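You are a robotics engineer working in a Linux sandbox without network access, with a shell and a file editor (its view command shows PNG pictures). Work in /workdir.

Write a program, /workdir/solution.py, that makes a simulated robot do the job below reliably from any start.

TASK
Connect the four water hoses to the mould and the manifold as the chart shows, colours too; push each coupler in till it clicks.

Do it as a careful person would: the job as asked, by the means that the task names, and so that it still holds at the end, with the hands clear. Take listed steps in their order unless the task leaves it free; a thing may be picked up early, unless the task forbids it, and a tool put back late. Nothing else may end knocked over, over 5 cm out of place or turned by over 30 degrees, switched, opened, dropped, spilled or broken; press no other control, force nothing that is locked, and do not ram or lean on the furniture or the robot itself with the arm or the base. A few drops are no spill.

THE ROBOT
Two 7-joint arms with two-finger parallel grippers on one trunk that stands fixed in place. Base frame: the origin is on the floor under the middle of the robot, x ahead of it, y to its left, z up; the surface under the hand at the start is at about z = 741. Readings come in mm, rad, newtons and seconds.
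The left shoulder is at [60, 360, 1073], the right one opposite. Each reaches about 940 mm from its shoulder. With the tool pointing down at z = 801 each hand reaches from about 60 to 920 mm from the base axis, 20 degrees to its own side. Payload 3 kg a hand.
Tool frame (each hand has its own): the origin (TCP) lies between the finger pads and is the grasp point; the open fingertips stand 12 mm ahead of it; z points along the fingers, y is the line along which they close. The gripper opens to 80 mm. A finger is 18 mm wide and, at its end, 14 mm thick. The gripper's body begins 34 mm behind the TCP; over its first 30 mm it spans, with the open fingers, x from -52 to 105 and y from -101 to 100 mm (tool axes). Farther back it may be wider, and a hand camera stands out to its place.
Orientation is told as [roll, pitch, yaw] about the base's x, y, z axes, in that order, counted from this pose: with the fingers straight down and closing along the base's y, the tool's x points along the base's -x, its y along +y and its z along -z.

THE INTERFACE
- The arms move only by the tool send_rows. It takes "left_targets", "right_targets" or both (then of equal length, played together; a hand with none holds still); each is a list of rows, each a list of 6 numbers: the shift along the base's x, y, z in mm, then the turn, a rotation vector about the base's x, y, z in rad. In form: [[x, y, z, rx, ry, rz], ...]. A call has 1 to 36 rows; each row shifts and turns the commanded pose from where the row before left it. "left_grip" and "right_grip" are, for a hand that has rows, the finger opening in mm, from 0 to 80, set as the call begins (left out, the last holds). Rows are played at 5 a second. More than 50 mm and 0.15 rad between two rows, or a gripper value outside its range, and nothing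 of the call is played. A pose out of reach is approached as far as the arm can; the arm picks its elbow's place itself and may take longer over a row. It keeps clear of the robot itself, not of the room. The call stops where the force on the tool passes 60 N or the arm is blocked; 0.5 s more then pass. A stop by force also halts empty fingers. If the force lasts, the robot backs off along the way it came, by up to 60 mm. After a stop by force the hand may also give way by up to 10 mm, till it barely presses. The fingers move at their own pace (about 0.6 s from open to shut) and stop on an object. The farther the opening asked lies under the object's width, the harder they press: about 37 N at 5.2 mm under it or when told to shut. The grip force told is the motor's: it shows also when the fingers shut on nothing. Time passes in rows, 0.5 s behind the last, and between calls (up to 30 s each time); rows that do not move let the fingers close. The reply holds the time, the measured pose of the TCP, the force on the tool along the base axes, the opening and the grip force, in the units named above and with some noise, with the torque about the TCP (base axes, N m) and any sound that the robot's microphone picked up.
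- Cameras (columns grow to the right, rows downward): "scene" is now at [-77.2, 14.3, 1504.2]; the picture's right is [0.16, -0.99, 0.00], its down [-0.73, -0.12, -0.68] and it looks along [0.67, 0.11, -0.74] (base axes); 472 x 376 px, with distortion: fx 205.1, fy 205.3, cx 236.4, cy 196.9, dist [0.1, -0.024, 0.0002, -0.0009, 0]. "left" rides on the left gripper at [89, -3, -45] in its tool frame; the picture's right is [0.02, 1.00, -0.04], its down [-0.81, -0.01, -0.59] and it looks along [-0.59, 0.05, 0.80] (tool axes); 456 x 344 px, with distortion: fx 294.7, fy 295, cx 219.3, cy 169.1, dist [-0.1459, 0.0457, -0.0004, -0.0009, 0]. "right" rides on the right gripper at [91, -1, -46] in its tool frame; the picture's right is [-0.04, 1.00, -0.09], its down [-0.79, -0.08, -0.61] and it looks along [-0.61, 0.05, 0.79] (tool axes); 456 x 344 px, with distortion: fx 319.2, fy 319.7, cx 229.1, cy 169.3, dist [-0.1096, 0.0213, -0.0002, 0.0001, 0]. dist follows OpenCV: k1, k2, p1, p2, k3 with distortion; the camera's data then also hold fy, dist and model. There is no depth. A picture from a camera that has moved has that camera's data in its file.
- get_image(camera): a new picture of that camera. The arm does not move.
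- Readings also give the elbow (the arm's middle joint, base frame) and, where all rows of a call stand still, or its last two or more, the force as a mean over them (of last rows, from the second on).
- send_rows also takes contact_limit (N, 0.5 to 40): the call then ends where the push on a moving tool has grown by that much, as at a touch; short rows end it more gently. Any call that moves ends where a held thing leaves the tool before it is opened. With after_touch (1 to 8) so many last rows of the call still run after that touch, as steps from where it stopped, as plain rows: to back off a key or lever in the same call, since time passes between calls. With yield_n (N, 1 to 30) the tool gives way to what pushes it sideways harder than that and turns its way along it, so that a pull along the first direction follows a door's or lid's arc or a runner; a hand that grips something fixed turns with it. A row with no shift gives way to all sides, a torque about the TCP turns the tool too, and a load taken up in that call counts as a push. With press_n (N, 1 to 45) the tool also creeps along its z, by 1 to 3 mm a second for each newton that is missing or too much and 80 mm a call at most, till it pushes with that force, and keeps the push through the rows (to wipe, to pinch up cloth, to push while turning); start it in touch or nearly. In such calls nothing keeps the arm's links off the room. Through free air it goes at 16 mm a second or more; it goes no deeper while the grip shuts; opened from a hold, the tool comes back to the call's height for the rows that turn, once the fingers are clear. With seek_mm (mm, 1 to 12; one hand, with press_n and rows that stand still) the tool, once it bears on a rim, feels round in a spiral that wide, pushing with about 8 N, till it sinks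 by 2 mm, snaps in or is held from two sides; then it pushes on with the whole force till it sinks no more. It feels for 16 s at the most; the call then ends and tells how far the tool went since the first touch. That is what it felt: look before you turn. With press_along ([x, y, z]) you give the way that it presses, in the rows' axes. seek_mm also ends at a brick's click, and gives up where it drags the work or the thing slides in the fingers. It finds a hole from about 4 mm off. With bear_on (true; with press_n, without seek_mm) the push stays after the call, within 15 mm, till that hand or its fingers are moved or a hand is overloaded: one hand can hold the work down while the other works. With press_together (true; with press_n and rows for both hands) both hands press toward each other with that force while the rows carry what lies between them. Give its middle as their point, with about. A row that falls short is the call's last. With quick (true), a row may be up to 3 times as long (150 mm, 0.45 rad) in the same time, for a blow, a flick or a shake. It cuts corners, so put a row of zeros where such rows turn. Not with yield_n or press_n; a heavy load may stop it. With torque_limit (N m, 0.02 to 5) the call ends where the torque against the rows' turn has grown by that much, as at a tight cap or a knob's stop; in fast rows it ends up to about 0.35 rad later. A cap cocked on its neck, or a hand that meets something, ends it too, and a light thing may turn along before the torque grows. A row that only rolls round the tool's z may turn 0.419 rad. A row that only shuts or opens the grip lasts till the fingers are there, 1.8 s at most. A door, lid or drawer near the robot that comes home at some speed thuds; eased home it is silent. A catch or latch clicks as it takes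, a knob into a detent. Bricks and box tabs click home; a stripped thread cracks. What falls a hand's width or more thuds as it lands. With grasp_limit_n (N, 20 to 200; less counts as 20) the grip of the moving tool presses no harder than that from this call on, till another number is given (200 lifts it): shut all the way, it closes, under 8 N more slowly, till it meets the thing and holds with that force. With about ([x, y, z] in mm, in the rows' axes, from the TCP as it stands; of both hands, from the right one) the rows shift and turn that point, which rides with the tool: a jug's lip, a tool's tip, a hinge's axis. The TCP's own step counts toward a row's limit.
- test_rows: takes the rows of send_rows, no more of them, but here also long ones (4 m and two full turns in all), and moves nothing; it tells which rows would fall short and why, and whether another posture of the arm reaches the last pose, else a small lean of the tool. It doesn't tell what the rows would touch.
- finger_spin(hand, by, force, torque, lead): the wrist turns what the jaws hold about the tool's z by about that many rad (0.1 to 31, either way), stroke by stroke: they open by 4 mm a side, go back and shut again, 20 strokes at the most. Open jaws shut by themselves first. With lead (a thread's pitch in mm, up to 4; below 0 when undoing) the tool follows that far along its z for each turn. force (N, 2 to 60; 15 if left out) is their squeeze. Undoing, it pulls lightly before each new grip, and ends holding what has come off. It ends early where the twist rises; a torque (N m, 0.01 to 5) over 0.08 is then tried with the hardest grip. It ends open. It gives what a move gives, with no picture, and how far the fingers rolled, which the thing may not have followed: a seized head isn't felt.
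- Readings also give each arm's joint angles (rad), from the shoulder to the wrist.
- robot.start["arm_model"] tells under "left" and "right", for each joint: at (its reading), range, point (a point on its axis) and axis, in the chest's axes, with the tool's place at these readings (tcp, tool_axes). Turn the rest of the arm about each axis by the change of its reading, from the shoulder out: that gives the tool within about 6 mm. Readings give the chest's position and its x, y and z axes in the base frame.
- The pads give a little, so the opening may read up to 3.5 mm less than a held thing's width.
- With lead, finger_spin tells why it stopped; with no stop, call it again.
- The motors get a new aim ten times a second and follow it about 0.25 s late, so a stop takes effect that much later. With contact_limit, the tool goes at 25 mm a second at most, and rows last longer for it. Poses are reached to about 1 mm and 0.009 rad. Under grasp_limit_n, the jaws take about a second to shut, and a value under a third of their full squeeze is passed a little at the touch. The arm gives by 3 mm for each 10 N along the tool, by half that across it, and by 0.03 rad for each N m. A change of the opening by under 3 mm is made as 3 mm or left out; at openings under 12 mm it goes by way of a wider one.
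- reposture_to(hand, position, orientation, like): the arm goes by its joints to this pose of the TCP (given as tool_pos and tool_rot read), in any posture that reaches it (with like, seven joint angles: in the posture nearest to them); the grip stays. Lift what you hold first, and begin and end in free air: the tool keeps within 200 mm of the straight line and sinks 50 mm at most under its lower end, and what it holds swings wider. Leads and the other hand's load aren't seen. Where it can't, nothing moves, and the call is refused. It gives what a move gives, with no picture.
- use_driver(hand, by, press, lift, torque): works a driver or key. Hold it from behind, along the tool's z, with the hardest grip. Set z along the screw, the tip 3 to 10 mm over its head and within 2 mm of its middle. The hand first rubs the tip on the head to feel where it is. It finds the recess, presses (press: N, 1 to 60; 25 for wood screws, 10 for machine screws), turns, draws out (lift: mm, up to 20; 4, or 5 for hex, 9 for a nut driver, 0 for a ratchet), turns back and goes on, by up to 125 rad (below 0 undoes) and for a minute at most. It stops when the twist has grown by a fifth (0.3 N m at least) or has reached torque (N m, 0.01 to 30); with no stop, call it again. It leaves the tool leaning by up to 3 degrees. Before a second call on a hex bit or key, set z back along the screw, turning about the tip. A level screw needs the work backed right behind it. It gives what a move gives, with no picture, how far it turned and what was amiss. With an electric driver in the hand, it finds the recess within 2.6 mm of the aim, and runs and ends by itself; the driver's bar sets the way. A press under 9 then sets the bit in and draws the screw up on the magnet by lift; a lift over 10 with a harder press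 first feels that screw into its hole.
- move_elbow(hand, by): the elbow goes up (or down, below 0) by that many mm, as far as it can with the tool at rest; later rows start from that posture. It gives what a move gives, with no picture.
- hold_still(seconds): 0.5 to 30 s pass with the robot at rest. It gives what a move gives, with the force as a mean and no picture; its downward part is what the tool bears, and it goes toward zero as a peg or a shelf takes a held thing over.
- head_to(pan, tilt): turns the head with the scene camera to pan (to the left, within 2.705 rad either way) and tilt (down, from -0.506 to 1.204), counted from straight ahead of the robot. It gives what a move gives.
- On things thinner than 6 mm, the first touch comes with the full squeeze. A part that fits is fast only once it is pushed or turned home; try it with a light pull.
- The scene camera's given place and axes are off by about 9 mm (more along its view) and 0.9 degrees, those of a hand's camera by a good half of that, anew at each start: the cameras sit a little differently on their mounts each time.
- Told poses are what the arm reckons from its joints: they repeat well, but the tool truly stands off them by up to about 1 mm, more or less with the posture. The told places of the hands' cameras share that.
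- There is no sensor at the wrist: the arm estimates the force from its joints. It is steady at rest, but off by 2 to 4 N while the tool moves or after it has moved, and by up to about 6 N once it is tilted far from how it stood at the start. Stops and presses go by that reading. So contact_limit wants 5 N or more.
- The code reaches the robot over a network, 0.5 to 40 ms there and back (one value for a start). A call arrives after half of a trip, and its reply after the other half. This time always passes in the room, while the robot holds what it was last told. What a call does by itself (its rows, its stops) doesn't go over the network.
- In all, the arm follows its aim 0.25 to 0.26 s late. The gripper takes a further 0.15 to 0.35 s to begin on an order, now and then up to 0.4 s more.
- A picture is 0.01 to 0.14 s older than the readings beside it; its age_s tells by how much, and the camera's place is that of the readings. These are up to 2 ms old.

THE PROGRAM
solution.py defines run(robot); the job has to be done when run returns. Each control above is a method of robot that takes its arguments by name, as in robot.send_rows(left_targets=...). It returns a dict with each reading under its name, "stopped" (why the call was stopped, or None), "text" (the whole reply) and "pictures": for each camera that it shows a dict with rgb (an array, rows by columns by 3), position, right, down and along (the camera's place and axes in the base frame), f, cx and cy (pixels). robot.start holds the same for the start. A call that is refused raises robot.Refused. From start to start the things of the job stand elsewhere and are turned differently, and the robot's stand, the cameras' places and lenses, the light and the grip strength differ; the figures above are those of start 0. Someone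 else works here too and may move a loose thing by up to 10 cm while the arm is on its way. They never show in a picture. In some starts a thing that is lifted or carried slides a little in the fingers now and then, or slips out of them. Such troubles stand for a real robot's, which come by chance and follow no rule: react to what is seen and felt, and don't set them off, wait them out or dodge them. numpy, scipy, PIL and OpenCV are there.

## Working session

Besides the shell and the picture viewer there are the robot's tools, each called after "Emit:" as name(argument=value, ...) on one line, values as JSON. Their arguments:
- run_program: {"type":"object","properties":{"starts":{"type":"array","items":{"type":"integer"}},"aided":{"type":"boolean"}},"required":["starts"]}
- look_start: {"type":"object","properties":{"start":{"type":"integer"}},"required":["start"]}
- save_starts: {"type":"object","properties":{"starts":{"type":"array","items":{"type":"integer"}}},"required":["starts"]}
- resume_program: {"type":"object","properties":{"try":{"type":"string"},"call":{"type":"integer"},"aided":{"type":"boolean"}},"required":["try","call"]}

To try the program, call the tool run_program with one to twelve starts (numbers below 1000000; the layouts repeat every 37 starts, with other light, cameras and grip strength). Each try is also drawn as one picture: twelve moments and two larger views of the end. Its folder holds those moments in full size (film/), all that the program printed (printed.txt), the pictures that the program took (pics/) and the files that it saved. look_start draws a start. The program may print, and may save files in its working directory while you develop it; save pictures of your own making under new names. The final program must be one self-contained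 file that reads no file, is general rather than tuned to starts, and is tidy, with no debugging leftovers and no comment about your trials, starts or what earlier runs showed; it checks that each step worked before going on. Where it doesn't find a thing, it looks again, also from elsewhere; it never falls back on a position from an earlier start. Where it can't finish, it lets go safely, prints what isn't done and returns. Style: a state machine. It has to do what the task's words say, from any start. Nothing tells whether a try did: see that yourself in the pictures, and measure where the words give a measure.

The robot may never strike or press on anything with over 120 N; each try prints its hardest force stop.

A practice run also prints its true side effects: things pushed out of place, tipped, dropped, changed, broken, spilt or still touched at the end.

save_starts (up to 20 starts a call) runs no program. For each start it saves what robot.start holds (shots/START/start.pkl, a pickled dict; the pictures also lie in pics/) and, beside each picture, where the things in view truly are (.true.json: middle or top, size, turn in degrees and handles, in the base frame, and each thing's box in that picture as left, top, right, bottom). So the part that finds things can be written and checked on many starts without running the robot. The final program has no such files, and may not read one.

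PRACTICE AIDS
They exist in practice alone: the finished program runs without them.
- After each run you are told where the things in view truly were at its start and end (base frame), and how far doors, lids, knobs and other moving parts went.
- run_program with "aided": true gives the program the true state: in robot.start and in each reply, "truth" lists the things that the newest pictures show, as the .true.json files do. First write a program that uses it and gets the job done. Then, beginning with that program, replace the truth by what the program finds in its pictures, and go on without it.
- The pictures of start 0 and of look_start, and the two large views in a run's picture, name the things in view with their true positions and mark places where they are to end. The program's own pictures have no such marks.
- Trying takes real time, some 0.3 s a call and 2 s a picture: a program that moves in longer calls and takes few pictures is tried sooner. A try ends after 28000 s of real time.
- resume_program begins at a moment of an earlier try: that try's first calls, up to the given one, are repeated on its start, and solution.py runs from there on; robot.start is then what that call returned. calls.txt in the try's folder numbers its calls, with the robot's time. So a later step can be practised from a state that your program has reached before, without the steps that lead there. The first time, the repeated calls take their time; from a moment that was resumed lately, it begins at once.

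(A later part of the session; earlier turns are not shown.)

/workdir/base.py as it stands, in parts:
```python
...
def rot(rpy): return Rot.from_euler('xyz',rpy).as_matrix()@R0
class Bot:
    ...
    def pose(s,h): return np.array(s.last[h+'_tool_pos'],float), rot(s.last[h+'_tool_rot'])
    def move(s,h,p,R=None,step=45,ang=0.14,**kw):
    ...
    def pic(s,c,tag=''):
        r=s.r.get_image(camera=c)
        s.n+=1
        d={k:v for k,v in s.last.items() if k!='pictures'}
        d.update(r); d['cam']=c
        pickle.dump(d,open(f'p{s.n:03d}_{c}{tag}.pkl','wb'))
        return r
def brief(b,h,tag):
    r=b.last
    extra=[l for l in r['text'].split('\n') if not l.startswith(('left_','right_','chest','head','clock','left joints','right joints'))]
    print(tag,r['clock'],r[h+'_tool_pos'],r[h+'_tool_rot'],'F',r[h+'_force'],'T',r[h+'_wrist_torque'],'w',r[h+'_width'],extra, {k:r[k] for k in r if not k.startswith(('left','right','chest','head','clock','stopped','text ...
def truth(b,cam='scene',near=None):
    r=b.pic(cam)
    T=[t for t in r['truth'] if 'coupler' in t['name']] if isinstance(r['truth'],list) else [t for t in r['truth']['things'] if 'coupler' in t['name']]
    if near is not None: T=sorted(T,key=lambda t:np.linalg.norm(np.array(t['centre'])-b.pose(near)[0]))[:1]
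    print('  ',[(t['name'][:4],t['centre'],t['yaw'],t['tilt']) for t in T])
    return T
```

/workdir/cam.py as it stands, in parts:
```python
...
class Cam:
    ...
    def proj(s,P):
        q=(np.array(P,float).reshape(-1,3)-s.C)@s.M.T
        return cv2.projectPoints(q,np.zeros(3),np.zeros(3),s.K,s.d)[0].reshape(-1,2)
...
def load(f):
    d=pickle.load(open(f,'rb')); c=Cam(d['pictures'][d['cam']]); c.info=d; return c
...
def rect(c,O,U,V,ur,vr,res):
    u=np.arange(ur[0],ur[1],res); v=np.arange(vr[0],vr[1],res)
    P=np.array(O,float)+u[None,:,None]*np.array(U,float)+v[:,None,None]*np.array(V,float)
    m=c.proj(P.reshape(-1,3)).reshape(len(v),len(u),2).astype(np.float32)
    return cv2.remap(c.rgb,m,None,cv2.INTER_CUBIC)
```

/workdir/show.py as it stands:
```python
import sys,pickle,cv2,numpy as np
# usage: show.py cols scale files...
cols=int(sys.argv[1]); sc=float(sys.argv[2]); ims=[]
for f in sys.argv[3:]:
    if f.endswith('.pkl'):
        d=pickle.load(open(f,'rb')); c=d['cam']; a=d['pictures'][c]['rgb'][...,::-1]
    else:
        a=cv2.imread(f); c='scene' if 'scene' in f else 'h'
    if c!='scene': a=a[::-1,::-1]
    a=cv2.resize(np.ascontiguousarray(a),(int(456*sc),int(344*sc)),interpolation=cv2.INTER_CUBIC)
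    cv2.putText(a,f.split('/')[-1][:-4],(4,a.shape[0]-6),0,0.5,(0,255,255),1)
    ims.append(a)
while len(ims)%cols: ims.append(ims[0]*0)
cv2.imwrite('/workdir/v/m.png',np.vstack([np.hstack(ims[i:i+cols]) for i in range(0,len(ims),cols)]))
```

Emit:
run_program(starts=[0,37,74], aided=true)

```text
start 0: the program ran to its end; ended at 62 s after 71 calls; force stops 0; side effects: none; picture: runs/006_start0/film.png
truly, at the start (base frame, mm): blue water hose middle [627.0, 68.0, 746.0]; blue hose coupler middle [595.0, 289.0, 749.0], turned 7.0 degrees; blue hose coupler middle [683.0, -149.0, 749.0], turned -164.0 degrees; red water hose middle [622.0, -71.0, 752.0]; red hose coupler middle [646.0, 145.0, 749.0], turned 13.0 degrees; red hose coupler middle [576.0, -290.0, 750.0], turned 176.0 degrees; black water hose middle [605.0, 400.0, 746.0]; black hose coupler middle [704.0, 462.0, 749.0], turned -82.0 degrees; black hose coupler middle [717.0, 402.0, 749.0], turned -62.0 degrees; black water hose middle [530.0, -274.0, 746.0]; black hose coupler middle [649.0, -255.0, 749.0], turned -103.0 degrees; black hose coupler middle [628.0, -343.0, 749.0], turned -103.0 degrees
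truly, at the end (base frame, mm): blue water hose middle [627.0, 68.0, 746.0]; blue hose coupler middle [595.0, 289.0, 749.0], turned 7.0 degrees; blue hose coupler middle [683.0, -149.0, 749.0], turned -164.0 degrees; red water hose middle [622.0, -71.0, 752.0]; red hose coupler middle [646.0, 145.0, 749.0], turned 13.0 degrees; red hose coupler middle [576.0, -290.0, 750.0], turned 176.0 degrees; black water hose middle [605.0, 400.0, 746.0]; black hose coupler middle [704.0, 462.0, 749.0], turned -82.0 degrees; black hose coupler middle [717.0, 402.0, 749.0], turned -62.0 degrees; black water hose middle [530.0, -274.0, 746.0]; black hose coupler middle [649.0, -255.0, 749.0], turned -103.0 degrees; black hose coupler middle [628.0, -343.0, 749.0], turned -103.0 degrees
 -274.0, 746.0], 'corners': [[599.0, -336.0, 749.0], [620.0, -248.0, 749.0], [482.0, -235.0, 745.0], [474.0, -294.0, 745.0]], 'top_z': 749.0}, {'name': 'black hose coupler', 'centre': [649.0, -255.0, 749.0], 'size': [20.0, 17.0, 51.0], 'yaw': -103.0, 'tilt': 90, 'foot_top_z': [741.0, 758.0]}, {'name': 'black hose coupler', 'centre': [628.0, -343.0, 749.0], 'size': [20.0, 17.0, 51.0], 'yaw': -103.0, 'tilt': 90, 'foot_top_z': [741.0, 758.0]}], 'pictures': {}}
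{'stopped': None, 'text': 'every row is in reach', 'every row is in reach': '', 'truth': [{'name': 'blue water hose', 'centre': [627.0, 68.0, 746.0], 'corners': [[675.0, -120.0, 749.0], [675.0, -120.0, 749.0], [599.0, 260.0, 749.0], [599.0, 260.0, 749.0]], 'top_z': 749.0}, {'name': 'blue hose coupler', 'centre': [595.0, 289.0, 749.0], 'size': [20.0, 17.0, 51.0], 'yaw': 7.0, 'tilt': 90, 'foot_top_z': [741.0, 758.0]}, {'name': 'blue hose coupler', 'centre': [683.0, -149.0, 749.0], 'size': [20.0, 17.0, 51.0], 'yaw': -164.0, 'tilt': 90, 'foot_top_z': [741.0, 758.0]}, {'name': 'red water hose', 'centre': [622.0, -71.0, 752.0], 'corners': [[577.0, -260.0, 753.0], [653.0, 117.0, 749.0], [653.0, 117.0, 749.0], [577.0, -260.0, 753.0]], 'top_z': 754.0}, {'name': 'red hose coupler', 'centre': [646.0, 145.0, 749.0], 'size': [20.0, 17.0, 51.0], 'yaw': 13.0, 'tilt': 90, 'foot_top_z': [741.0, 758.0]}, {'name': 'red hose coupler', 'centre': [576.0, -290.0, 750.0], 'size': [20.0, 17.0, 51.0], 'yaw': 176.0, 'tilt': 85, 'foot_top_z': [739.0, 761.0]}, {'name': 'black water hose', 'centre': [605.0, 400.0, 746.0], 'corners': [[564.0, 355.0, 745.0], [690.0, 388.0, 749.0], [675.0, 458.0, 749.0], [545.0, 411.0, 745.0]], 'top_z': 749.0}, {'name': 'black hose coupler', 'centre': [704.0, 462.0, 749.0], 'size': [20.0, 17.0, 51.0], 'yaw': -82.0, 'tilt': 90, 'foot_top_z': [741.0, 758.0]}, {'name': 'black hose coupler', 'centre': [717.0, 402.0, 749.0], 'size': [20.0, 17.0, 51.0], 'yaw': -62.0, 'tilt': 90, 'foot_top_z': [741.0, 758.0]}, {'name': 'black water hose', 'centre': [530.0, -274.0, 746.0], 'corners': [[599.0, -336.0, 749.0], [620.0, -248.0, 749.0], [482.0, -235.0, 745.0], [474.0, -294.0, 745.0]], 'top_z': 749.0}, {'name': 'black hose coupler', 'centre': [649.0, -255.0, 749.0], 'size': [20.0, 17.0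, 51.0], 'yaw': -103.0, 'tilt': 90, 'foot_top_z': [741.0, 758.0]}, {'name': 'black hose coupler', 'centre': [628.0, -343.0, 749.0], 'size': [20.0, 17.0, 51.0], 'yaw': -103.0, 'tilt': 90, 'foot_top_z': [741.0, 758.0]}], 'pictures': {}}

start 37: the program ran to its end; ended at 64 s after 71 calls; force stops 0; side effects: none; picture: runs/006_start37/film.png
truly, at the start (base frame, mm): blue water hose middle [627.0, 68.0, 746.0]; blue hose coupler middle [595.0, 289.0, 749.0], turned 7.0 degrees; blue hose coupler middle [683.0, -149.0, 749.0], turned -164.0 degrees; red water hose middle [623.0, -71.0, 752.0]; red hose coupler middle [649.0, 149.0, 749.0], turned 7.0 degrees; red hose coupler middle [566.0, -288.0, 750.0], turned 165.0 degrees; black water hose middle [605.0, 401.0, 746.0]; black hose coupler middle [704.0, 461.0, 749.0], turned -82.0 degrees; black hose coupler middle [717.0, 402.0, 749.0], turned -64.0 degrees; black water hose middle [531.0, -273.0, 746.0]; black hose coupler middle [649.0, -255.0, 749.0], turned -103.0 degrees; black hose coupler middle [628.0, -343.0, 749.0], turned -103.0 degrees
truly, at the end (base frame, mm): blue water hose middle [627.0, 68.0, 746.0]; blue hose coupler middle [595.0, 289.0, 749.0], turned 7.0 degrees; blue hose coupler middle [683.0, -149.0, 749.0], turned -164.0 degrees; red water hose middle [623.0, -71.0, 752.0]; red hose coupler middle [649.0, 149.0, 749.0], turned 7.0 degrees; red hose coupler middle [566.0, -288.0, 750.0], turned 165.0 degrees; black water hose middle [605.0, 401.0, 746.0]; black hose coupler middle [704.0, 461.0, 749.0], turned -82.0 degrees; black hose coupler middle [717.0, 402.0, 749.0], turned -64.0 degrees; black water hose middle [531.0, -273.0, 746.0];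 black hose coupler middle [649.0, -255.0, 749.0], turned -103.0 degrees; black hose coupler middle [628.0, -343.0, 749.0], turned -103.0 degrees
, -273.0, 746.0], 'corners': [[599.0, -336.0, 749.0], [620.0, -248.0, 749.0], [482.0, -235.0, 745.0], [474.0, -294.0, 745.0]], 'top_z': 749.0}, {'name': 'black hose coupler', 'centre': [649.0, -255.0, 749.0], 'size': [20.0, 17.0, 51.0], 'yaw': -103.0, 'tilt': 90, 'foot_top_z': [741.0, 758.0]}, {'name': 'black hose coupler', 'centre': [628.0, -343.0, 749.0], 'size': [20.0, 17.0, 51.0], 'yaw': -103.0, 'tilt': 90, 'foot_top_z': [741.0, 758.0]}], 'pictures': {}}
{'stopped': None, 'text': 'every row is in reach', 'every row is in reach': '', 'truth': [{'name': 'blue water hose', 'centre': [627.0, 68.0, 746.0], 'corners': [[675.0, -120.0, 749.0], [675.0, -120.0, 749.0], [599.0, 260.0, 749.0], [599.0, 260.0, 749.0]], 'top_z': 749.0}, {'name': 'blue hose coupler', 'centre': [595.0, 289.0, 749.0], 'size': [20.0, 17.0, 51.0], 'yaw': 7.0, 'tilt': 90, 'foot_top_z': [741.0, 758.0]}, {'name': 'blue hose coupler', 'centre': [683.0, -149.0, 749.0], 'size': [20.0, 17.0, 51.0], 'yaw': -164.0, 'tilt': 90, 'foot_top_z': [741.0, 758.0]}, {'name': 'red water hose', 'centre': [623.0, -71.0, 752.0], 'corners': [[574.0, -259.0, 753.0], [652.0, 120.0, 749.0], [652.0, 120.0, 749.0], [574.0, -259.0, 753.0]], 'top_z': 754.0}, {'name': 'red hose coupler', 'centre': [649.0, 149.0, 749.0], 'size': [20.0, 17.0, 51.0], 'yaw': 7.0, 'tilt': 90, 'foot_top_z': [741.0, 758.0]}, {'name': 'red hose coupler', 'centre': [566.0, -288.0, 750.0], 'size': [20.0, 17.0, 51.0], 'yaw': 165.0, 'tilt': 85, 'foot_top_z': [740.0, 761.0]}, {'name': 'black water hose', 'centre': [605.0, 401.0, 746.0], 'corners': [[564.0, 355.0, 745.0], [691.0, 389.0, 749.0], [675.0, 457.0, 749.0], [544.0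, 411.0, 745.0]], 'top_z': 749.0}, {'name': 'black hose coupler', 'centre': [704.0, 461.0, 749.0], 'size': [20.0, 17.0, 51.0], 'yaw': -82.0, 'tilt': 90, 'foot_top_z': [741.0, 758.0]}, {'name': 'black hose coupler', 'centre': [717.0, 402.0, 749.0], 'size': [20.0, 17.0, 51.0], 'yaw': -64.0, 'tilt': 90, 'foot_top_z': [741.0, 758.0]}, {'name': 'black water hose', 'centre': [531.0, -273.0, 746.0], 'corners': [[599.0, -336.0, 749.0], [620.0, -248.0, 749.0], [482.0, -235.0, 745.0], [474.0, -294.0, 745.0]], 'top_z': 749.0}, {'name': 'black hose coupler', 'centre': [649.0, -255.0, 749.0], 'size': [20.0, 17.0, 51.0], 'yaw': -103.0, 'tilt': 90, 'foot_top_z': [741.0, 758.0]}, {'name': 'black hose coupler', 'centre': [628.0, -343.0, 749.0], 'size': [20.0, 17.0, 51.0], 'yaw': -103.0, 'tilt': 90, 'foot_top_z': [741.0, 758.0]}], 'pictures': {}}

start 74: the program ran to its end; ended at 63 s after 71 calls; force stops 0; side effects: none; picture: runs/006_start74/film.png
truly, at the start (base frame, mm): blue water hose middle [627.0, 68.0, 746.0]; blue hose coupler middle [595.0, 289.0, 749.0], turned 7.0 degrees; blue hose coupler middle [683.0, -149.0, 749.0], turned -164.0 degrees; red water hose middle [624.0, -71.0, 752.0]; red hose coupler middle [650.0, 149.0, 749.0], turned 6.0 degrees; red hose coupler middle [562.0, -286.0, 750.0], turned 160.0 degrees; black water hose middle [605.0, 401.0, 746.0]; black hose coupler middle [704.0, 461.0, 749.0], turned -82.0 degrees; black hose coupler middle [718.0, 401.0, 749.0], turned -65.0 degrees; black water hose middle [531.0, -273.0, 746.0]; black hose coupler middle [649.0, -255.0, 749.0], turned -103.0 degrees; black hose coupler middle [628.0, -343.0, 749.0], turned -103.0 degrees
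truly, at the end (base frame, mm): blue water hose middle [627.0, 68.0, 746.0]; blue hose coupler middle [595.0, 289.0, 749.0], turned 7.0 degrees; blue hose coupler middle [683.0, -149.0, 749.0], turned -164.0 degrees; red water hose middle [624.0, -71.0, 752.0]; red hose coupler middle [650.0, 149.0, 749.0], turned 6.0 degrees; red hose coupler middle [562.0, -286.0, 750.0], turned 160.0 degrees; black water hose middle [605.0, 401.0, 746.0]; black hose coupler middle [704.0, 461.0, 749.0], turned -82.0 degrees; black hose coupler middle [718.0, 401.0, 749.0], turned -65.0 degrees; black water hose middle [531.0, -273.0, 746.0]; black hose coupler middle [649.0, -255.0, 749.0], turned -103.0 degrees; black hose coupler middle [628.0, -343.0, 749.0], turned -103.0 degrees
, -273.0, 746.0], 'corners': [[599.0, -336.0, 749.0], [620.0, -248.0, 749.0], [482.0, -235.0, 745.0], [474.0, -294.0, 745.0]], 'top_z': 749.0}, {'name': 'black hose coupler', 'centre': [649.0, -255.0, 749.0], 'size': [20.0, 17.0, 51.0], 'yaw': -103.0, 'tilt': 90, 'foot_top_z': [741.0, 758.0]}, {'name': 'black hose coupler', 'centre': [628.0, -343.0, 749.0], 'size': [20.0, 17.0, 51.0], 'yaw': -103.0, 'tilt': 90, 'foot_top_z': [741.0, 758.0]}], 'pictures': {}}
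{'stopped': None, 'text': 'every row is in reach', 'every row is in reach': '', 'truth': [{'name': 'blue water hose', 'centre': [627.0, 68.0, 746.0], 'corners': [[675.0, -120.0, 749.0], [675.0, -120.0, 749.0], [599.0, 260.0, 749.0], [599.0, 260.0, 749.0]], 'top_z': 749.0}, {'name': 'blue hose coupler', 'centre': [595.0, 289.0, 749.0], 'size': [20.0, 17.0, 51.0], 'yaw': 7.0, 'tilt': 90, 'foot_top_z': [741.0, 758.0]}, {'name': 'blue hose coupler', 'centre': [683.0, -149.0, 749.0], 'size': [20.0, 17.0, 51.0], 'yaw': -164.0, 'tilt': 90, 'foot_top_z': [741.0, 758.0]}, {'name': 'red water hose', 'centre': [624.0, -71.0, 752.0], 'corners': [[572.0, -259.0, 753.0], [653.0, 120.0, 749.0], [653.0, 120.0, 749.0], [572.0, -259.0, 753.0]], 'top_z': 754.0}, {'name': 'red hose coupler', 'centre': [650.0, 149.0, 749.0], 'size': [20.0, 17.0, 51.0], 'yaw': 6.0, 'tilt': 90, 'foot_top_z': [741.0, 758.0]}, {'name': 'red hose coupler', 'centre': [562.0, -286.0, 750.0], 'size': [20.0, 17.0, 51.0], 'yaw': 160.0, 'tilt': 85, 'foot_top_z': [739.0, 761.0]}, {'name': 'black water hose', 'centre': [605.0, 401.0, 746.0], 'corners': [[565.0, 356.0, 745.0], [691.0, 389.0, 749.0], [675.0, 457.0, 749.0], [544.0, 412.0, 745.0]], 'top_z': 749.0}, {'name': 'black hose coupler', 'centre': [704.0, 461.0, 749.0], 'size': [20.0, 17.0, 51.0], 'yaw': -82.0, 'tilt': 90, 'foot_top_z': [741.0, 758.0]}, {'name': 'black hose coupler', 'centre': [718.0, 401.0, 749.0], 'size': [20.0, 17.0, 51.0], 'yaw': -65.0, 'tilt': 90, 'foot_top_z': [741.0, 758.0]}, {'name': 'black water hose', 'centre': [531.0, -273.0, 746.0], 'corners': [[599.0, -336.0, 749.0], [620.0, -248.0, 749.0], [482.0, -235.0, 745.0], [474.0, -294.0, 745.0]], 'top_z': 749.0}, {'name': 'black hose coupler', 'centre': [649.0, -255.0, 749.0], 'size': [20.0, 17.0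, 51.0], 'yaw': -103.0, 'tilt': 90, 'foot_top_z': [741.0, 758.0]}, {'name': 'black hose coupler', 'centre': [628.0, -343.0, 749.0], 'size': [20.0, 17.0, 51.0], 'yaw': -103.0, 'tilt': 90, 'foot_top_z': [741.0, 758.0]}], 'pictures': {}}
```

```bash
cd /workdir; ls -l --time-style=full-iso runs/*/printed.txt;  python3 show.py 4 1.0 $(ls runs/*_start37/p*.pkl | sed -n '1p;3p;6p;8p;12p;13p;17p;22p') $(ls runs/*_start74/p*.pkl | sed -n '1p;3p;12p;15p')
```

```text
-rw-r--r-- 1 agent agent  4517 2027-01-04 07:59:48.968082791 +0000 runs/003_start0/printed.txt
-rw-r--r-- 1 agent agent 14108 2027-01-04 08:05:40.460101428 +0000 runs/004_start0/printed.txt
-rw-r--r-- 1 agent agent  8298 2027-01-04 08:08:43.042796941 +0000 runs/005_start0/printed.txt
-rw-r--r-- 1 agent agent  6644 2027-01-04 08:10:52.292724495 +0000 runs/006_start0/printed.txt
-rw-r--r-- 1 agent agent  6641 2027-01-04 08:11:07.408805450 +0000 runs/006_start37/printed.txt
-rw-r--r-- 1 agent agent  6641 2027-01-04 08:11:04.996725031 +0000 runs/006_start74/printed.txt
```

View /workdir/v/m.png

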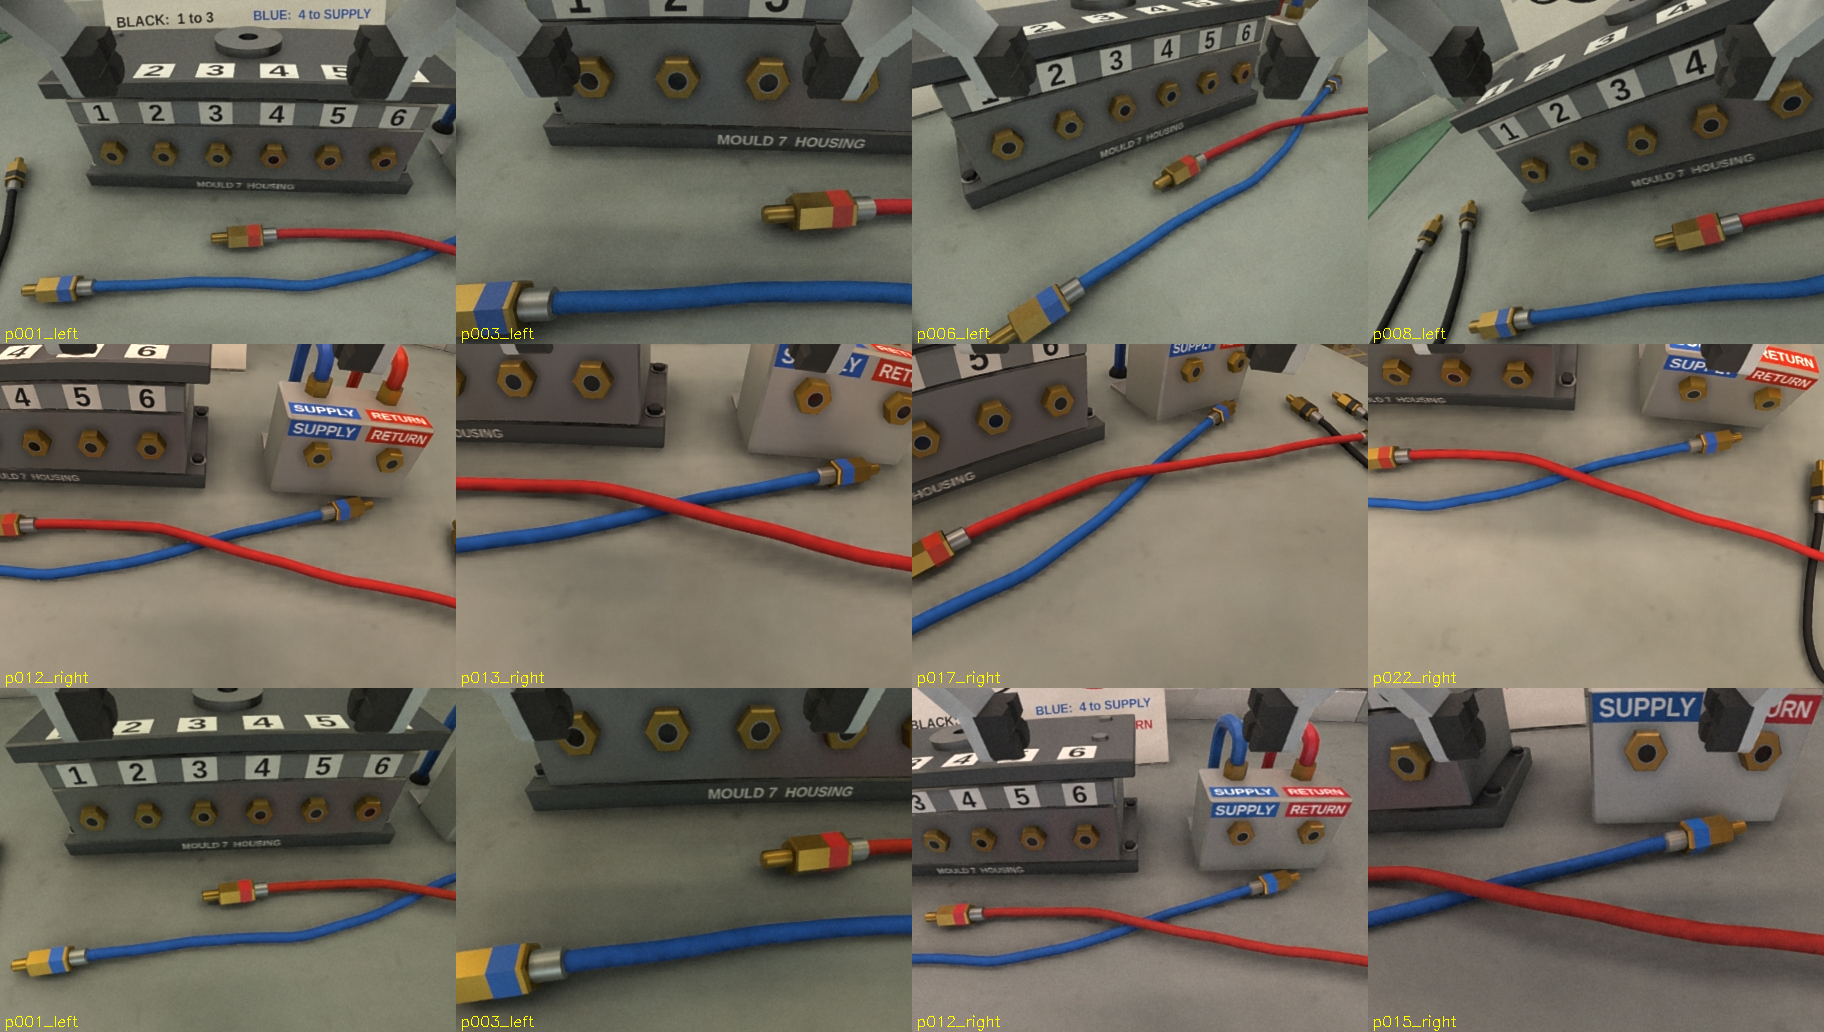

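```bash
cd /workdir; grep -o "'text': '[^']*'" runs/006_start0/printed.txt; grep -o "'text': \"[^\"]*\"" runs/006_start0/printed.txt; cat > t2.py <<'E'
from cam import *
import glob,sys
from scipy.optimize import least_squares
from scipy import ndimage as ndi
def wb(c):
    a=c.rgb.astype(np.float32); s=a.sum(2,keepdims=True)+1
    m=np.median((a/s).reshape(-1,3),0); return a/(3*m)
def sample(c,img,P):
    sh=P.shape[:-1]; uv=c.proj(P.reshape(-1,3))
    return np.stack([ndi.map_coordinates(img[...,k],[uv[:,1],uv[:,0]],order=1) for k in range(3)],-1).reshape(*sh,3)
U=np.array([0,1.,0]);V=np.array([0,0,1.])
def hole(c,img,P):
    g=np.arange(-22,22.01,.5)
    a=sample(c,img,P+g[None,:,None]*U+g[:,None,None]*V)
    br=np.clip((np.minimum(a[...,0],a[...,1])-a[...,2])/(a[...,1]+12),0,.4).astype(np.float32)
    k=np.arange(-9,9.01,.5); r=np.hypot(*np.meshgrid(k,k))
    ring=((r>6)&(r<8.6)).astype(np.float32); disc=(r<4.5).astype(np.float32)
    sc=cv2.matchTemplate(br,ring/ring.sum()-disc/disc.sum(),cv2.TM_CCORR)
    i,j=np.unravel_index(sc.argmax(),sc.shape)
    if sc.max()<0.15: return None
    x=np.array([g[j+18],g[i+18]])
    th=np.arange(32)*np.pi/16; rr=np.arange(3,7.1,.4)
    def ringv(x):
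        return sample(c,img,P+(x[0]+rr[:,None]*np.cos(th))[...,None]*U+(x[1]+rr[:,None]*np.sin(th))[...,None]*V)
    def f(x):
        s=ringv(x); return (s[:,:16]-s[:,16:]).ravel()
    o=least_squares(f,x,diff_step=None,x_scale=1,loss='soft_l1',f_scale=8)
    s=ringv(o.x)
    q=np.sqrt(np.mean(o.fun**2))/ (s.mean(1).std(0).mean()+1)
    return c.proj(P+o.x[0]*U+o.x[1]*V)[0],sc.max(),q
ports=np.array([[695,270-48*i,791] for i in range(6)]+[[696,-111,790],[697,-177,790]],float)
for run in (0,37,74):
  for h in ('left','right'):
    cs=[load(f) for f in sorted(glob.glob(f'runs/006_start{run}/p*{h}.pkl'))]
    obs=[]
    for i,c in enumerate(cs):
        img=wb(c)
        for k,P in enumerate(ports):
            uv=c.proj(P)[0]
            if not(10<uv[0]<445 and 10<uv[1]<333): continue
            r=hole(c,img,P)
            if r and r[2]<0.7: obs.append((i,k,r[0],r[1],r[2]))
    Rt=[rot(c.info[h+'_tool_rot']) for c in cs]
    def res(x):
        out=[];dR=Rot.from_rotvec(x[3:6]).as_matrix()
        for i,k,uv,_,_ in obs:
            c=cs[i]; q=dR@(c.M@(x[6+3*k:9+3*k]-c.C)-x[:3])
            out.append(cv2.projectPoints(q[None],np.zeros(3),np.zeros(3),c.K,c.d)[0].ravel()-uv)
        return np.r_[np.ravel(out),1e-3*(x[6:]-ports.ravel())]
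    o=least_squares(res,np.r_[np.zeros(6),ports.ravel()],loss='soft_l1',f_scale=.3,x_scale=np.r_[1,1,1,.01,.01,.01,np.ones(24)])
    e=o.fun[:2*len(obs)].reshape(-1,2)
    print(run,h,len(obs),'rms',np.sqrt((e**2).mean()).round(2),'med',np.median(abs(e)).round(2),'t',o.x[:3].round(1),'r',np.degrees(o.x[3:6]).round(2),'q',np.median([o_[4] for o_ in obs]).round(2))
    print('   ',' '.join(str(p.round(1).tolist()) for k,p in enumerate(o.x[6:].reshape(-1,3)) if sum(ob[1]==k for ob in obs)>2))
E
python3 t2.py
cat base.py > solution.py; cat >> solution.py <<'E'
def run(robot):
    b=Bot(robot)
    D=np.radians
    b.move('left',[520,150,1050],rot([0,0,0]))
    b.move('right',[500,-150,1140],rot([0,D(-50),D(90)])); b.pic('right')
    b.move('right',[500,-30,1140],rot([0,D(-50),D(90)])); b.pic('right'); brief(b,'right','')
    b.move('right',[500,30,1140],rot([0,D(-50),D(90)])); b.pic('right'); brief(b,'right','')
    b.move('right',[500,-30,1140],rot([0,D(-50),D(90)]))
    b.move('left',[500,150,1050],rot([0,0,D(-90)]),grip=19); b.pic('right'); brief(b,'left','')
    b.move('left',[480,150,1050],rot([0,0,D(-179)]),grip=19); b.pic('right'); brief(b,'left','')
    b.move('right',[500,-350,1140],rot([0,0,0]))
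    b.move('left',[720,450,1000],rot([0,D(-40),D(-90)]),grip=80)
    b.move('left',[720,400,900],rot([0,D(-40),D(-90)])); b.pic('left')
    b.move('left',[660,400,900],rot([0,D(-40),D(-90)])); b.pic('left')
    b.move('left',[500,400,1100],rot([0,0,0]))
    b.move('right',[720,-400,1000],rot([0,D(-40),D(90)]))
    b.move('right',[720,-300,920],rot([0,D(-40),D(90)])); b.pic('right')
    b.move('right',[660,-300,920],rot([0,D(-40),D(90)])); b.pic('right')
    print('\n'*1500)
E
```

```text
'text': 'left hand would fall short: row 1 (row 1: the arm is stretched; short by 202.0 mm and 0.0 rad; no clear posture reaches the last pose from here)'
'text': 'left hand would fall short: row 2 (row 2: joint 7 at its end (1 is at the shoulder); short by 0.0 mm and 0.628 rad; another posture of the arm reaches the last pose)'
'text': 'every row is in reach'
0 left 58 rms 0.19 med 0.13 t [-2.5  2.8  4.1] r [ 0.39 -0.05 -0.34] q 0.22
    [698.8, 267.0, 792.8] [698.7, 218.9, 792.8] [698.5, 170.8, 792.9] [698.4, 122.8, 792.8] [698.3, 74.8, 792.8] [698.2, 26.8, 792.9]
0 right 42 rms 0.14 med 0.08 t [2.7 2.7 0.3] r [0.54 0.64 0.28] q 0.18
    [698.4, 122.5, 792.8] [698.1, 74.5, 792.8] [698.1, 26.6, 792.8] [697.6, -110.2, 792.7] [697.3, -175.8, 792.7]
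37 left 53 rms 0.19 med 0.12 t [-4.7  5.5 -5.1] r [0.02 0.49 0.18] q 0.2
    [698.1, 267.3, 792.6] [698.0, 219.3, 792.7] [698.0, 171.2, 792.6] [697.9, 123.2, 792.6] [697.9, 75.2, 792.6] [697.8, 27.1, 792.6]
37 right 40 rms 0.18 med 0.09 t [-0.9 -4.4 -6.8] r [ 0.12  0.42 -0.28] q 0.21
    [699.0, 123.5, 792.2] [698.5, 75.0, 792.6] [698.4, 26.8, 792.6] [697.9, -110.2, 792.7] [697.9, -176.3, 792.5]
74 left 55 rms 0.18 med 0.11 t [ 2.3 -1.4 -2.3] r [-0.13 -0.33  0.19] q 0.21
    [698.5, 267.1, 792.7] [698.4, 219.1, 792.7] [698.5, 171.2, 792.7] [698.5, 123.2, 792.7] [698.3, 75.3, 792.8] [698.3, 27.4, 792.8]
74 right 48 rms 0.15 med 0.08 t [ 0.8 -2.9  4.4] r [-0.2  -0.12 -0.  ] q 0.21
    [698.8, 171.1, 792.7] [698.8, 123.4, 792.7] [698.4, 75.2, 792.8] [698.4, 27.2, 792.8] [698.0, -109.7, 792.7] [697.7, -175.7, 792.7]
```

Emit:
run_program(starts=[0], aided=true)

```text
start 0: the program ran to its end; ended at 30 s after 24 calls; force stops 0; side effects: none; picture: runs/007_start0/film.png
truly, at the start (base frame, mm): blue water hose middle [627.0, 68.0, 746.0]; blue hose coupler middle [595.0, 289.0, 749.0], turned 7.0 degrees; blue hose coupler middle [683.0, -149.0, 749.0], turned -164.0 degrees; red water hose middle [622.0, -71.0, 752.0]; red hose coupler middle [646.0, 145.0, 749.0], turned 13.0 degrees; red hose coupler middle [576.0, -290.0, 750.0], turned 176.0 degrees; black water hose middle [605.0, 400.0, 746.0]; black hose coupler middle [704.0, 462.0, 749.0], turned -82.0 degrees; black hose coupler middle [717.0, 402.0, 749.0], turned -62.0 degrees; black water hose middle [530.0, -274.0, 746.0]; black hose coupler middle [649.0, -255.0, 749.0], turned -103.0 degrees; black hose coupler middle [628.0, -343.0, 749.0], turned -103.0 degrees
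truly, at the end (base frame, mm): blue water hose middle [627.0, 68.0, 746.0]; blue hose coupler middle [595.0, 289.0, 749.0], turned 7.0 degrees; blue hose coupler middle [683.0, -149.0, 749.0], turned -164.0 degrees; red water hose middle [622.0, -71.0, 752.0]; red hose coupler middle [646.0, 145.0, 749.0], turned 13.0 degrees; red hose coupler middle [576.0, -290.0, 750.0], turned 176.0 degrees; black water hose middle [605.0, 400.0, 746.0]; black hose coupler middle [704.0, 462.0, 749.0], turned -82.0 degrees; black hose coupler middle [717.0, 402.0, 749.0], turned -62.0 degrees; black water hose middle [530.0, -274.0, 746.0]; black hose coupler middle [649.0, -255.0, 749.0], turned -103.0 degrees; black hose coupler middle [628.0, -343.0, 749.0], turned -103.0 degrees
 5.6 [500.3, -29.7, 1139.0] [0.003, -0.867, 1.569] F [-0.4, 2.3, -2.0] T [-0.11, -0.3, -0.01] w 80.0 [] {}
 6.6 [499.9, 29.3, 1140.7] [0.004, -0.88, 1.566] F [-1.4, 1.3, -1.8] T [0.03, -0.16, -0.19] w 80.0 [] {}
 10.5 [500.6, 150.2, 1050.0] [0.0, 0.0, -1.574] F [2.3, -0.4, -1.6] T [0.11, 0.22, -0.05] w 18.5 [] {}
 13.4 [479.6, 150.2, 1049.6] [0.002, 0.004, -3.126] F [0.1, -0.7, -1.7] T [0.14, 0.07, -0.04] w 18.5 [] {}
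```

```bash
cd /workdir; cat >> cam.py <<'E'
def fix(c,t,r):
    dR=Rot.from_rotvec(np.radians(r)).as_matrix(); c.C=c.C+c.M.T@np.array(t); c.M=dR@c.M; return c
CAL0={'left':([-2.5,2.8,4.1],[.39,-.05,-.34]),'right':([2.7,2.7,.3],[.54,.64,.28])}
def load0(f):
    c=load(f); return fix(c,*CAL0[c.info['cam']])
def grid(a,ur,vr,res,step=20):
    a=np.ascontiguousarray((255*(a/255.)**0.7).astype(np.uint8)); b=a.copy()
    for u in range(int(np.ceil(ur[0]/step))*step,int(ur[1]),step):
        x=int((u-ur[0])/res); cv2.line(b,(x,0),(x,9999),(255,255,0),1); cv2.putText(a,str(u),(x+1,12),0,.4,(255,0,0))
    for v in range(int(np.ceil(vr[0]/step))*step,int(vr[1]),step):
        y=int((v-vr[0])/res); cv2.line(b,(0,y),(9999,y),(255,255,0),1); cv2.putText(a,str(v),(0,y-1),0,.4,(255,0,0))
    return cv2.addWeighted(a,.7,b,.3,0)
E
cat > t3.py <<'E'
from cam import *
import glob
C={int(f.split('/')[-1][1:4]):load0(f) for f in glob.glob('runs/007_start0/p*.pkl')}
ims=[]
for i,ax in ((2,0),(5,0),(4,1)):
    c=C[i];p=np.array(c.info['left_tool_pos']);R=rot(c.info['left_tool_rot'])
    ur=(-120,120);vr=(-170,30)
    ims.append(grid(rect(c,p,R[:,ax],R[:,2],ur,vr,.4),ur,vr,.4))
im2=[]
for i,y in ((6,312),(6,147),(8,-176)):
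    ur=(-40,200);vr=(-180,20)
    im2.append(grid(rect(C[i],[698.4,y,740.7],[1,0,0],[0,0,-1],ur,vr,.4),ur,vr,.4))
cv2.imwrite('v/m.png',np.vstack([np.hstack(ims),np.hstack(im2)])[...,::-1])
E
python3 t3.py
```

```text
(no output)
```

View /workdir/v/m.png

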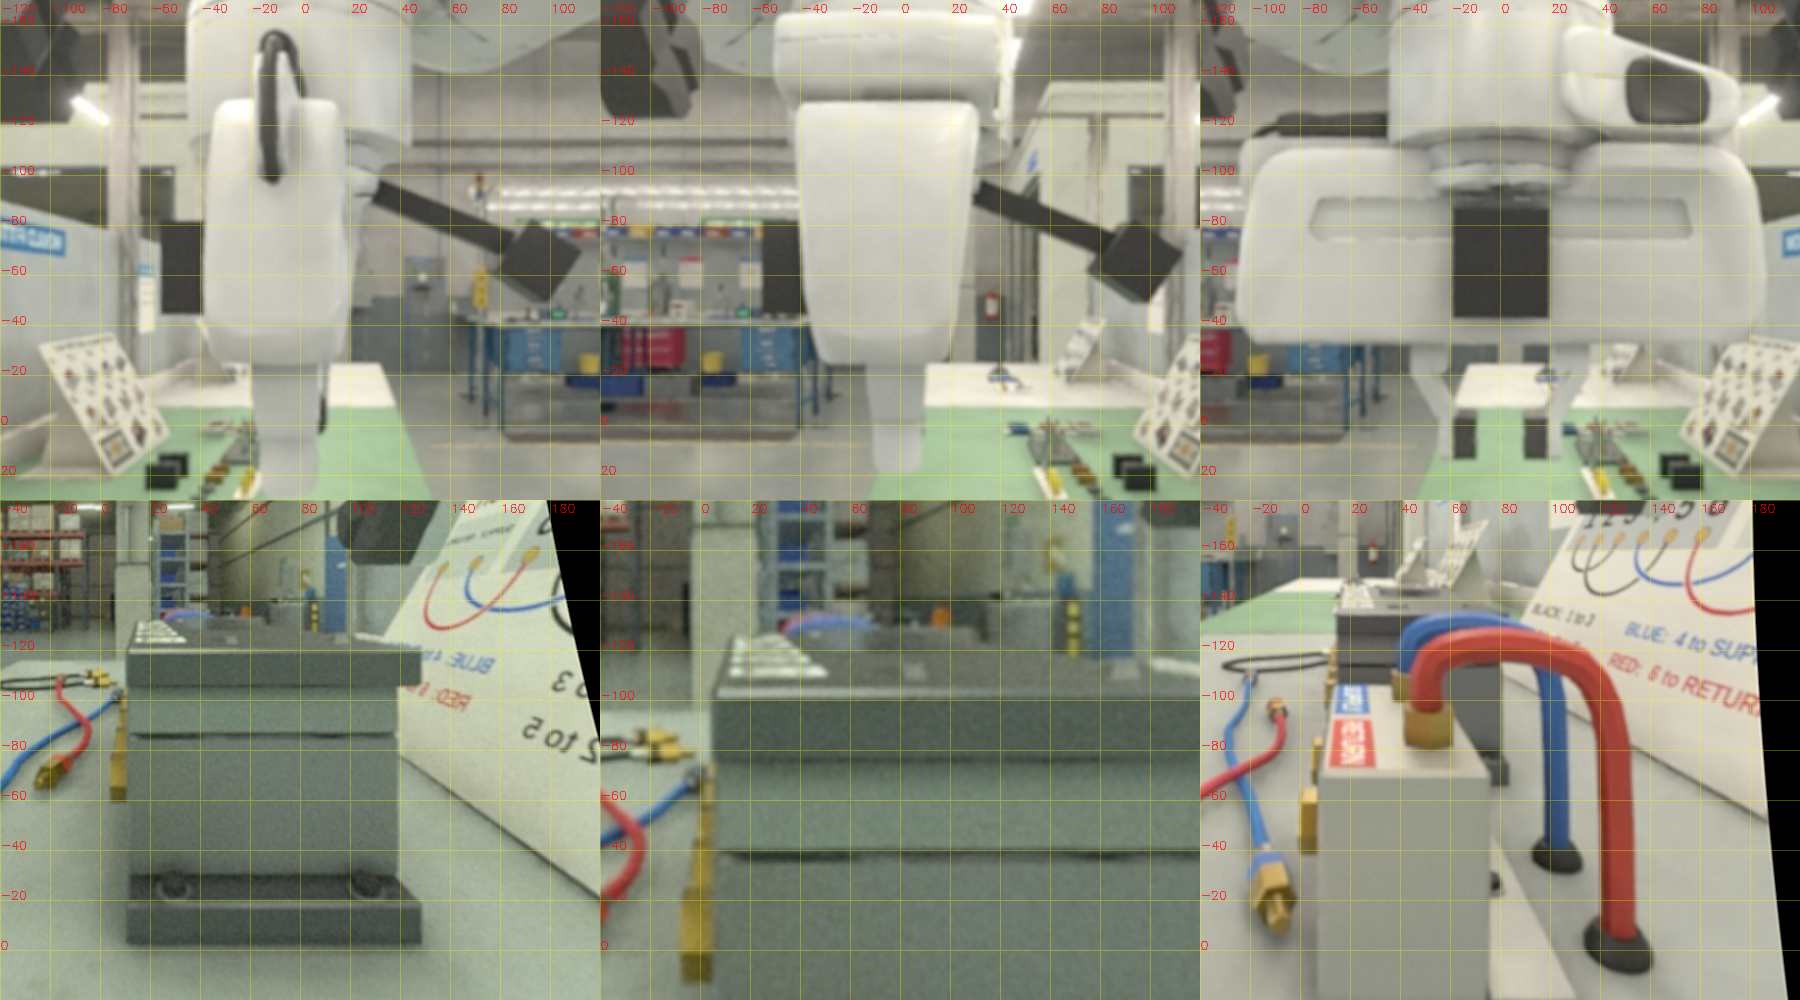

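```bash
cd /workdir; cat base.py > solution.py; cat >> solution.py <<'E'
D=np.radians
P=D(25)
def plug(b,h,c,head,port,errs):
    R=rot([0,P,head-np.pi]); d=np.array([np.cos(head),np.sin(head),0])
    g=np.array([c[0],c[1],756.5])-4*d
    b.move(h,g+[0,0,120],R,grip=36); b.pic(h)
    b.move(h,g+[0,0,60],R); b.pic(h)
    b.move(h,g+[0,0,25],R); b.pic(h)
    b.move(h,g,R,contact_limit=8); b.pic(h)
    b.move(h,g,R,grip=0); brief(b,h,'shut'); b.pic(h)
    b.move(h,g+[0,0,60],R)
    R=rot([0,P,D(-180.1)]); port=np.array(port)
    b.move(h,port+[-130,0,25],R,step=25); b.pic(h)
    for e in errs:
        q=port+[0,e[0],e[1]+7.2]
        b.move(h,q+[-36,0,0],R,step=25); 
        b.move(h,q+[-33,0,0],R,step=25); 
        b.move(h,q+[-33,0,0],R,step=25); p0=b.pose(h)[0]
        b.last=b.r.send_rows(**{h+'_targets':[[2,0,0,0,0,0]]*5+[[0]*6]*2},contact_limit=12)
        print(e,(p0-port).round(1),(b.pose(h)[0]-port).round(1),b.last[h+'_force'])
        b.last=b.r.send_rows(**{h+'_targets':[[-6,0,0,0,0,0]]*2})
    q=port+[0,0,7.2]
    b.move(h,q+[-33,0,0],R,step=25); b.move(h,q+[-33,0,0],R,step=25); brief(b,h,'pre'); truth(b,h,h)
    for i in range(14):
        b.last=b.r.send_rows(**{h+'_targets':[[3,0,0,0,0,0],[0]*6,[0]*6]}); brief(b,h,'push')
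        if b.last[h+'_force'][0]<-42: break
    truth(b,h,h)
    for i in range(12):
        b.last=b.r.send_rows(**{h+'_targets':[[-4,0,0,0,0,0],[0]*6,[0]*6]}); brief(b,h,'back')
        if b.last[h+'_force'][0]>8: break
    truth(b,h,h)
    b.last=b.r.send_rows(**{h+'_targets':[[0]*6],h+'_grip':30}); brief(b,h,'open')
    p,_=b.pose(h)
    b.move(h,p+[-35,0,50]); truth(b,h,h)
    b.move(h,p+[-150,0,250]); return truth(b,h)
def run(robot):
    b=Bot(robot)
    T=plug(b,'left',[595,289],D(97),[698.4,123,792.7],[(0,0),(1,0),(-1,0),(2,0),(-2,0),(3,0),(-3,0),(0,1),(0,-1),(0,2),(0,-2),(0,3),(0,-3)])
    T=plug(b,'left',[704,462],D(8),[698.5,267.1,792.7],[])
    print('\n'*1500)
E
```

```text
(no output)
```

Emit:
run_program(starts=[0], aided=true)

```text
start 0: the program ran to its end; ended at 154 s after 157 calls; force stops 0; side effects: none; picture: runs/008_start0/film.png
truly, at the start (base frame, mm): blue water hose middle [627.0, 68.0, 746.0]; blue hose coupler middle [595.0, 289.0, 749.0], turned 7.0 degrees; blue hose coupler middle [683.0, -149.0, 749.0], turned -164.0 degrees; red water hose middle [622.0, -71.0, 752.0]; red hose coupler middle [646.0, 145.0, 749.0], turned 13.0 degrees; red hose coupler middle [576.0, -290.0, 750.0], turned 176.0 degrees; black water hose middle [605.0, 400.0, 746.0]; black hose coupler middle [704.0, 462.0, 749.0], turned -82.0 degrees; black hose coupler middle [717.0, 402.0, 749.0], turned -62.0 degrees; black water hose middle [530.0, -274.0, 746.0]; black hose coupler middle [649.0, -255.0, 749.0], turned -103.0 degrees; black hose coupler middle [628.0, -343.0, 749.0], turned -103.0 degrees
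truly, at the end (base frame, mm): blue water hose middle [582.0, 4.0, 750.0]; blue hose coupler middle [678.0, 133.0, 751.0], turned -73.0 degrees; blue hose coupler middle [686.0, -152.0, 749.0], turned -133.0 degrees; red water hose middle [599.0, -68.0, 751.0]; red hose coupler middle [646.0, 151.0, 749.0], turned -9.0 degrees; red hose coupler middle [576.0, -290.0, 750.0], turned 176.0 degrees; black water hose middle [537.0, 230.0, 749.0]; black hose coupler middle [631.0, 275.0, 751.0], turned -80.0 degrees; black hose coupler middle [604.0, 308.0, 749.0], turned -27.0 degrees; black water hose middle [530.0, -274.0, 746.0]; black hose coupler middle [649.0, -255.0, 749.0], turned -103.0 degrees; black hose coupler middle [628.0, -343.0, 749.0], turned -103.0 degrees
{}
back 146.3 [662.6, 266.6, 799.7] [0.0, 0.435, 3.135] F [0.6, 0.3, -3.4] T [0.05, -0.04, 0.09] w 18.9 [] {}
back 147.4 [658.3, 266.2, 799.5] [0.0, 0.435, 3.135] F [1.2, 1.5, -1.3] T [-0.14, 0.15, -0.06] w 18.9 [] {}
back 148.5 [654.4, 266.5, 799.9] [0.0, 0.435, 3.135] F [1.0, 1.0, -2.4] T [0.01, -0.01, -0.08] w 18.9 [] {}
back 149.7 [650.2, 266.5, 799.4] [0.0, 0.435, 3.135] F [1.6, 0.3, -2.0] T [0.13, 0.03, -0.02] w 18.9 [] {}
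   [('blac', [654.0, 266.0, 792.0], -90.0, 90)]
open 150.8 [650.2, 266.5, 799.5] [0.0, 0.435, 3.135] F [1.7, -0.1, -1.5] T [0.17, 0.03, -0.01] w 29.8 [] {}
   [('blac', [631.0, 275.0, 751.0], -80.0, 82)]
   [('blue', [678.0, 133.0, 751.0], -73.0, 80), ('blue', [686.0, -152.0, 749.0], -133.0, 90), ('red ', [646.0, 151.0, 749.0], -9.0, 90), ('red ', [576.0, -290.0, 750.0], 176.0, 85), ('blac', [631.0, 275.0, 751.0], -80.0, 82), ('blac', [604.0, 308.0, 749.0], -27.0, 90), ('blac', [649.0, -255.0, 749.0], -103.0, 90), ('blac', [628.0, -343.0, 749.0], -103.0, 90)]
```

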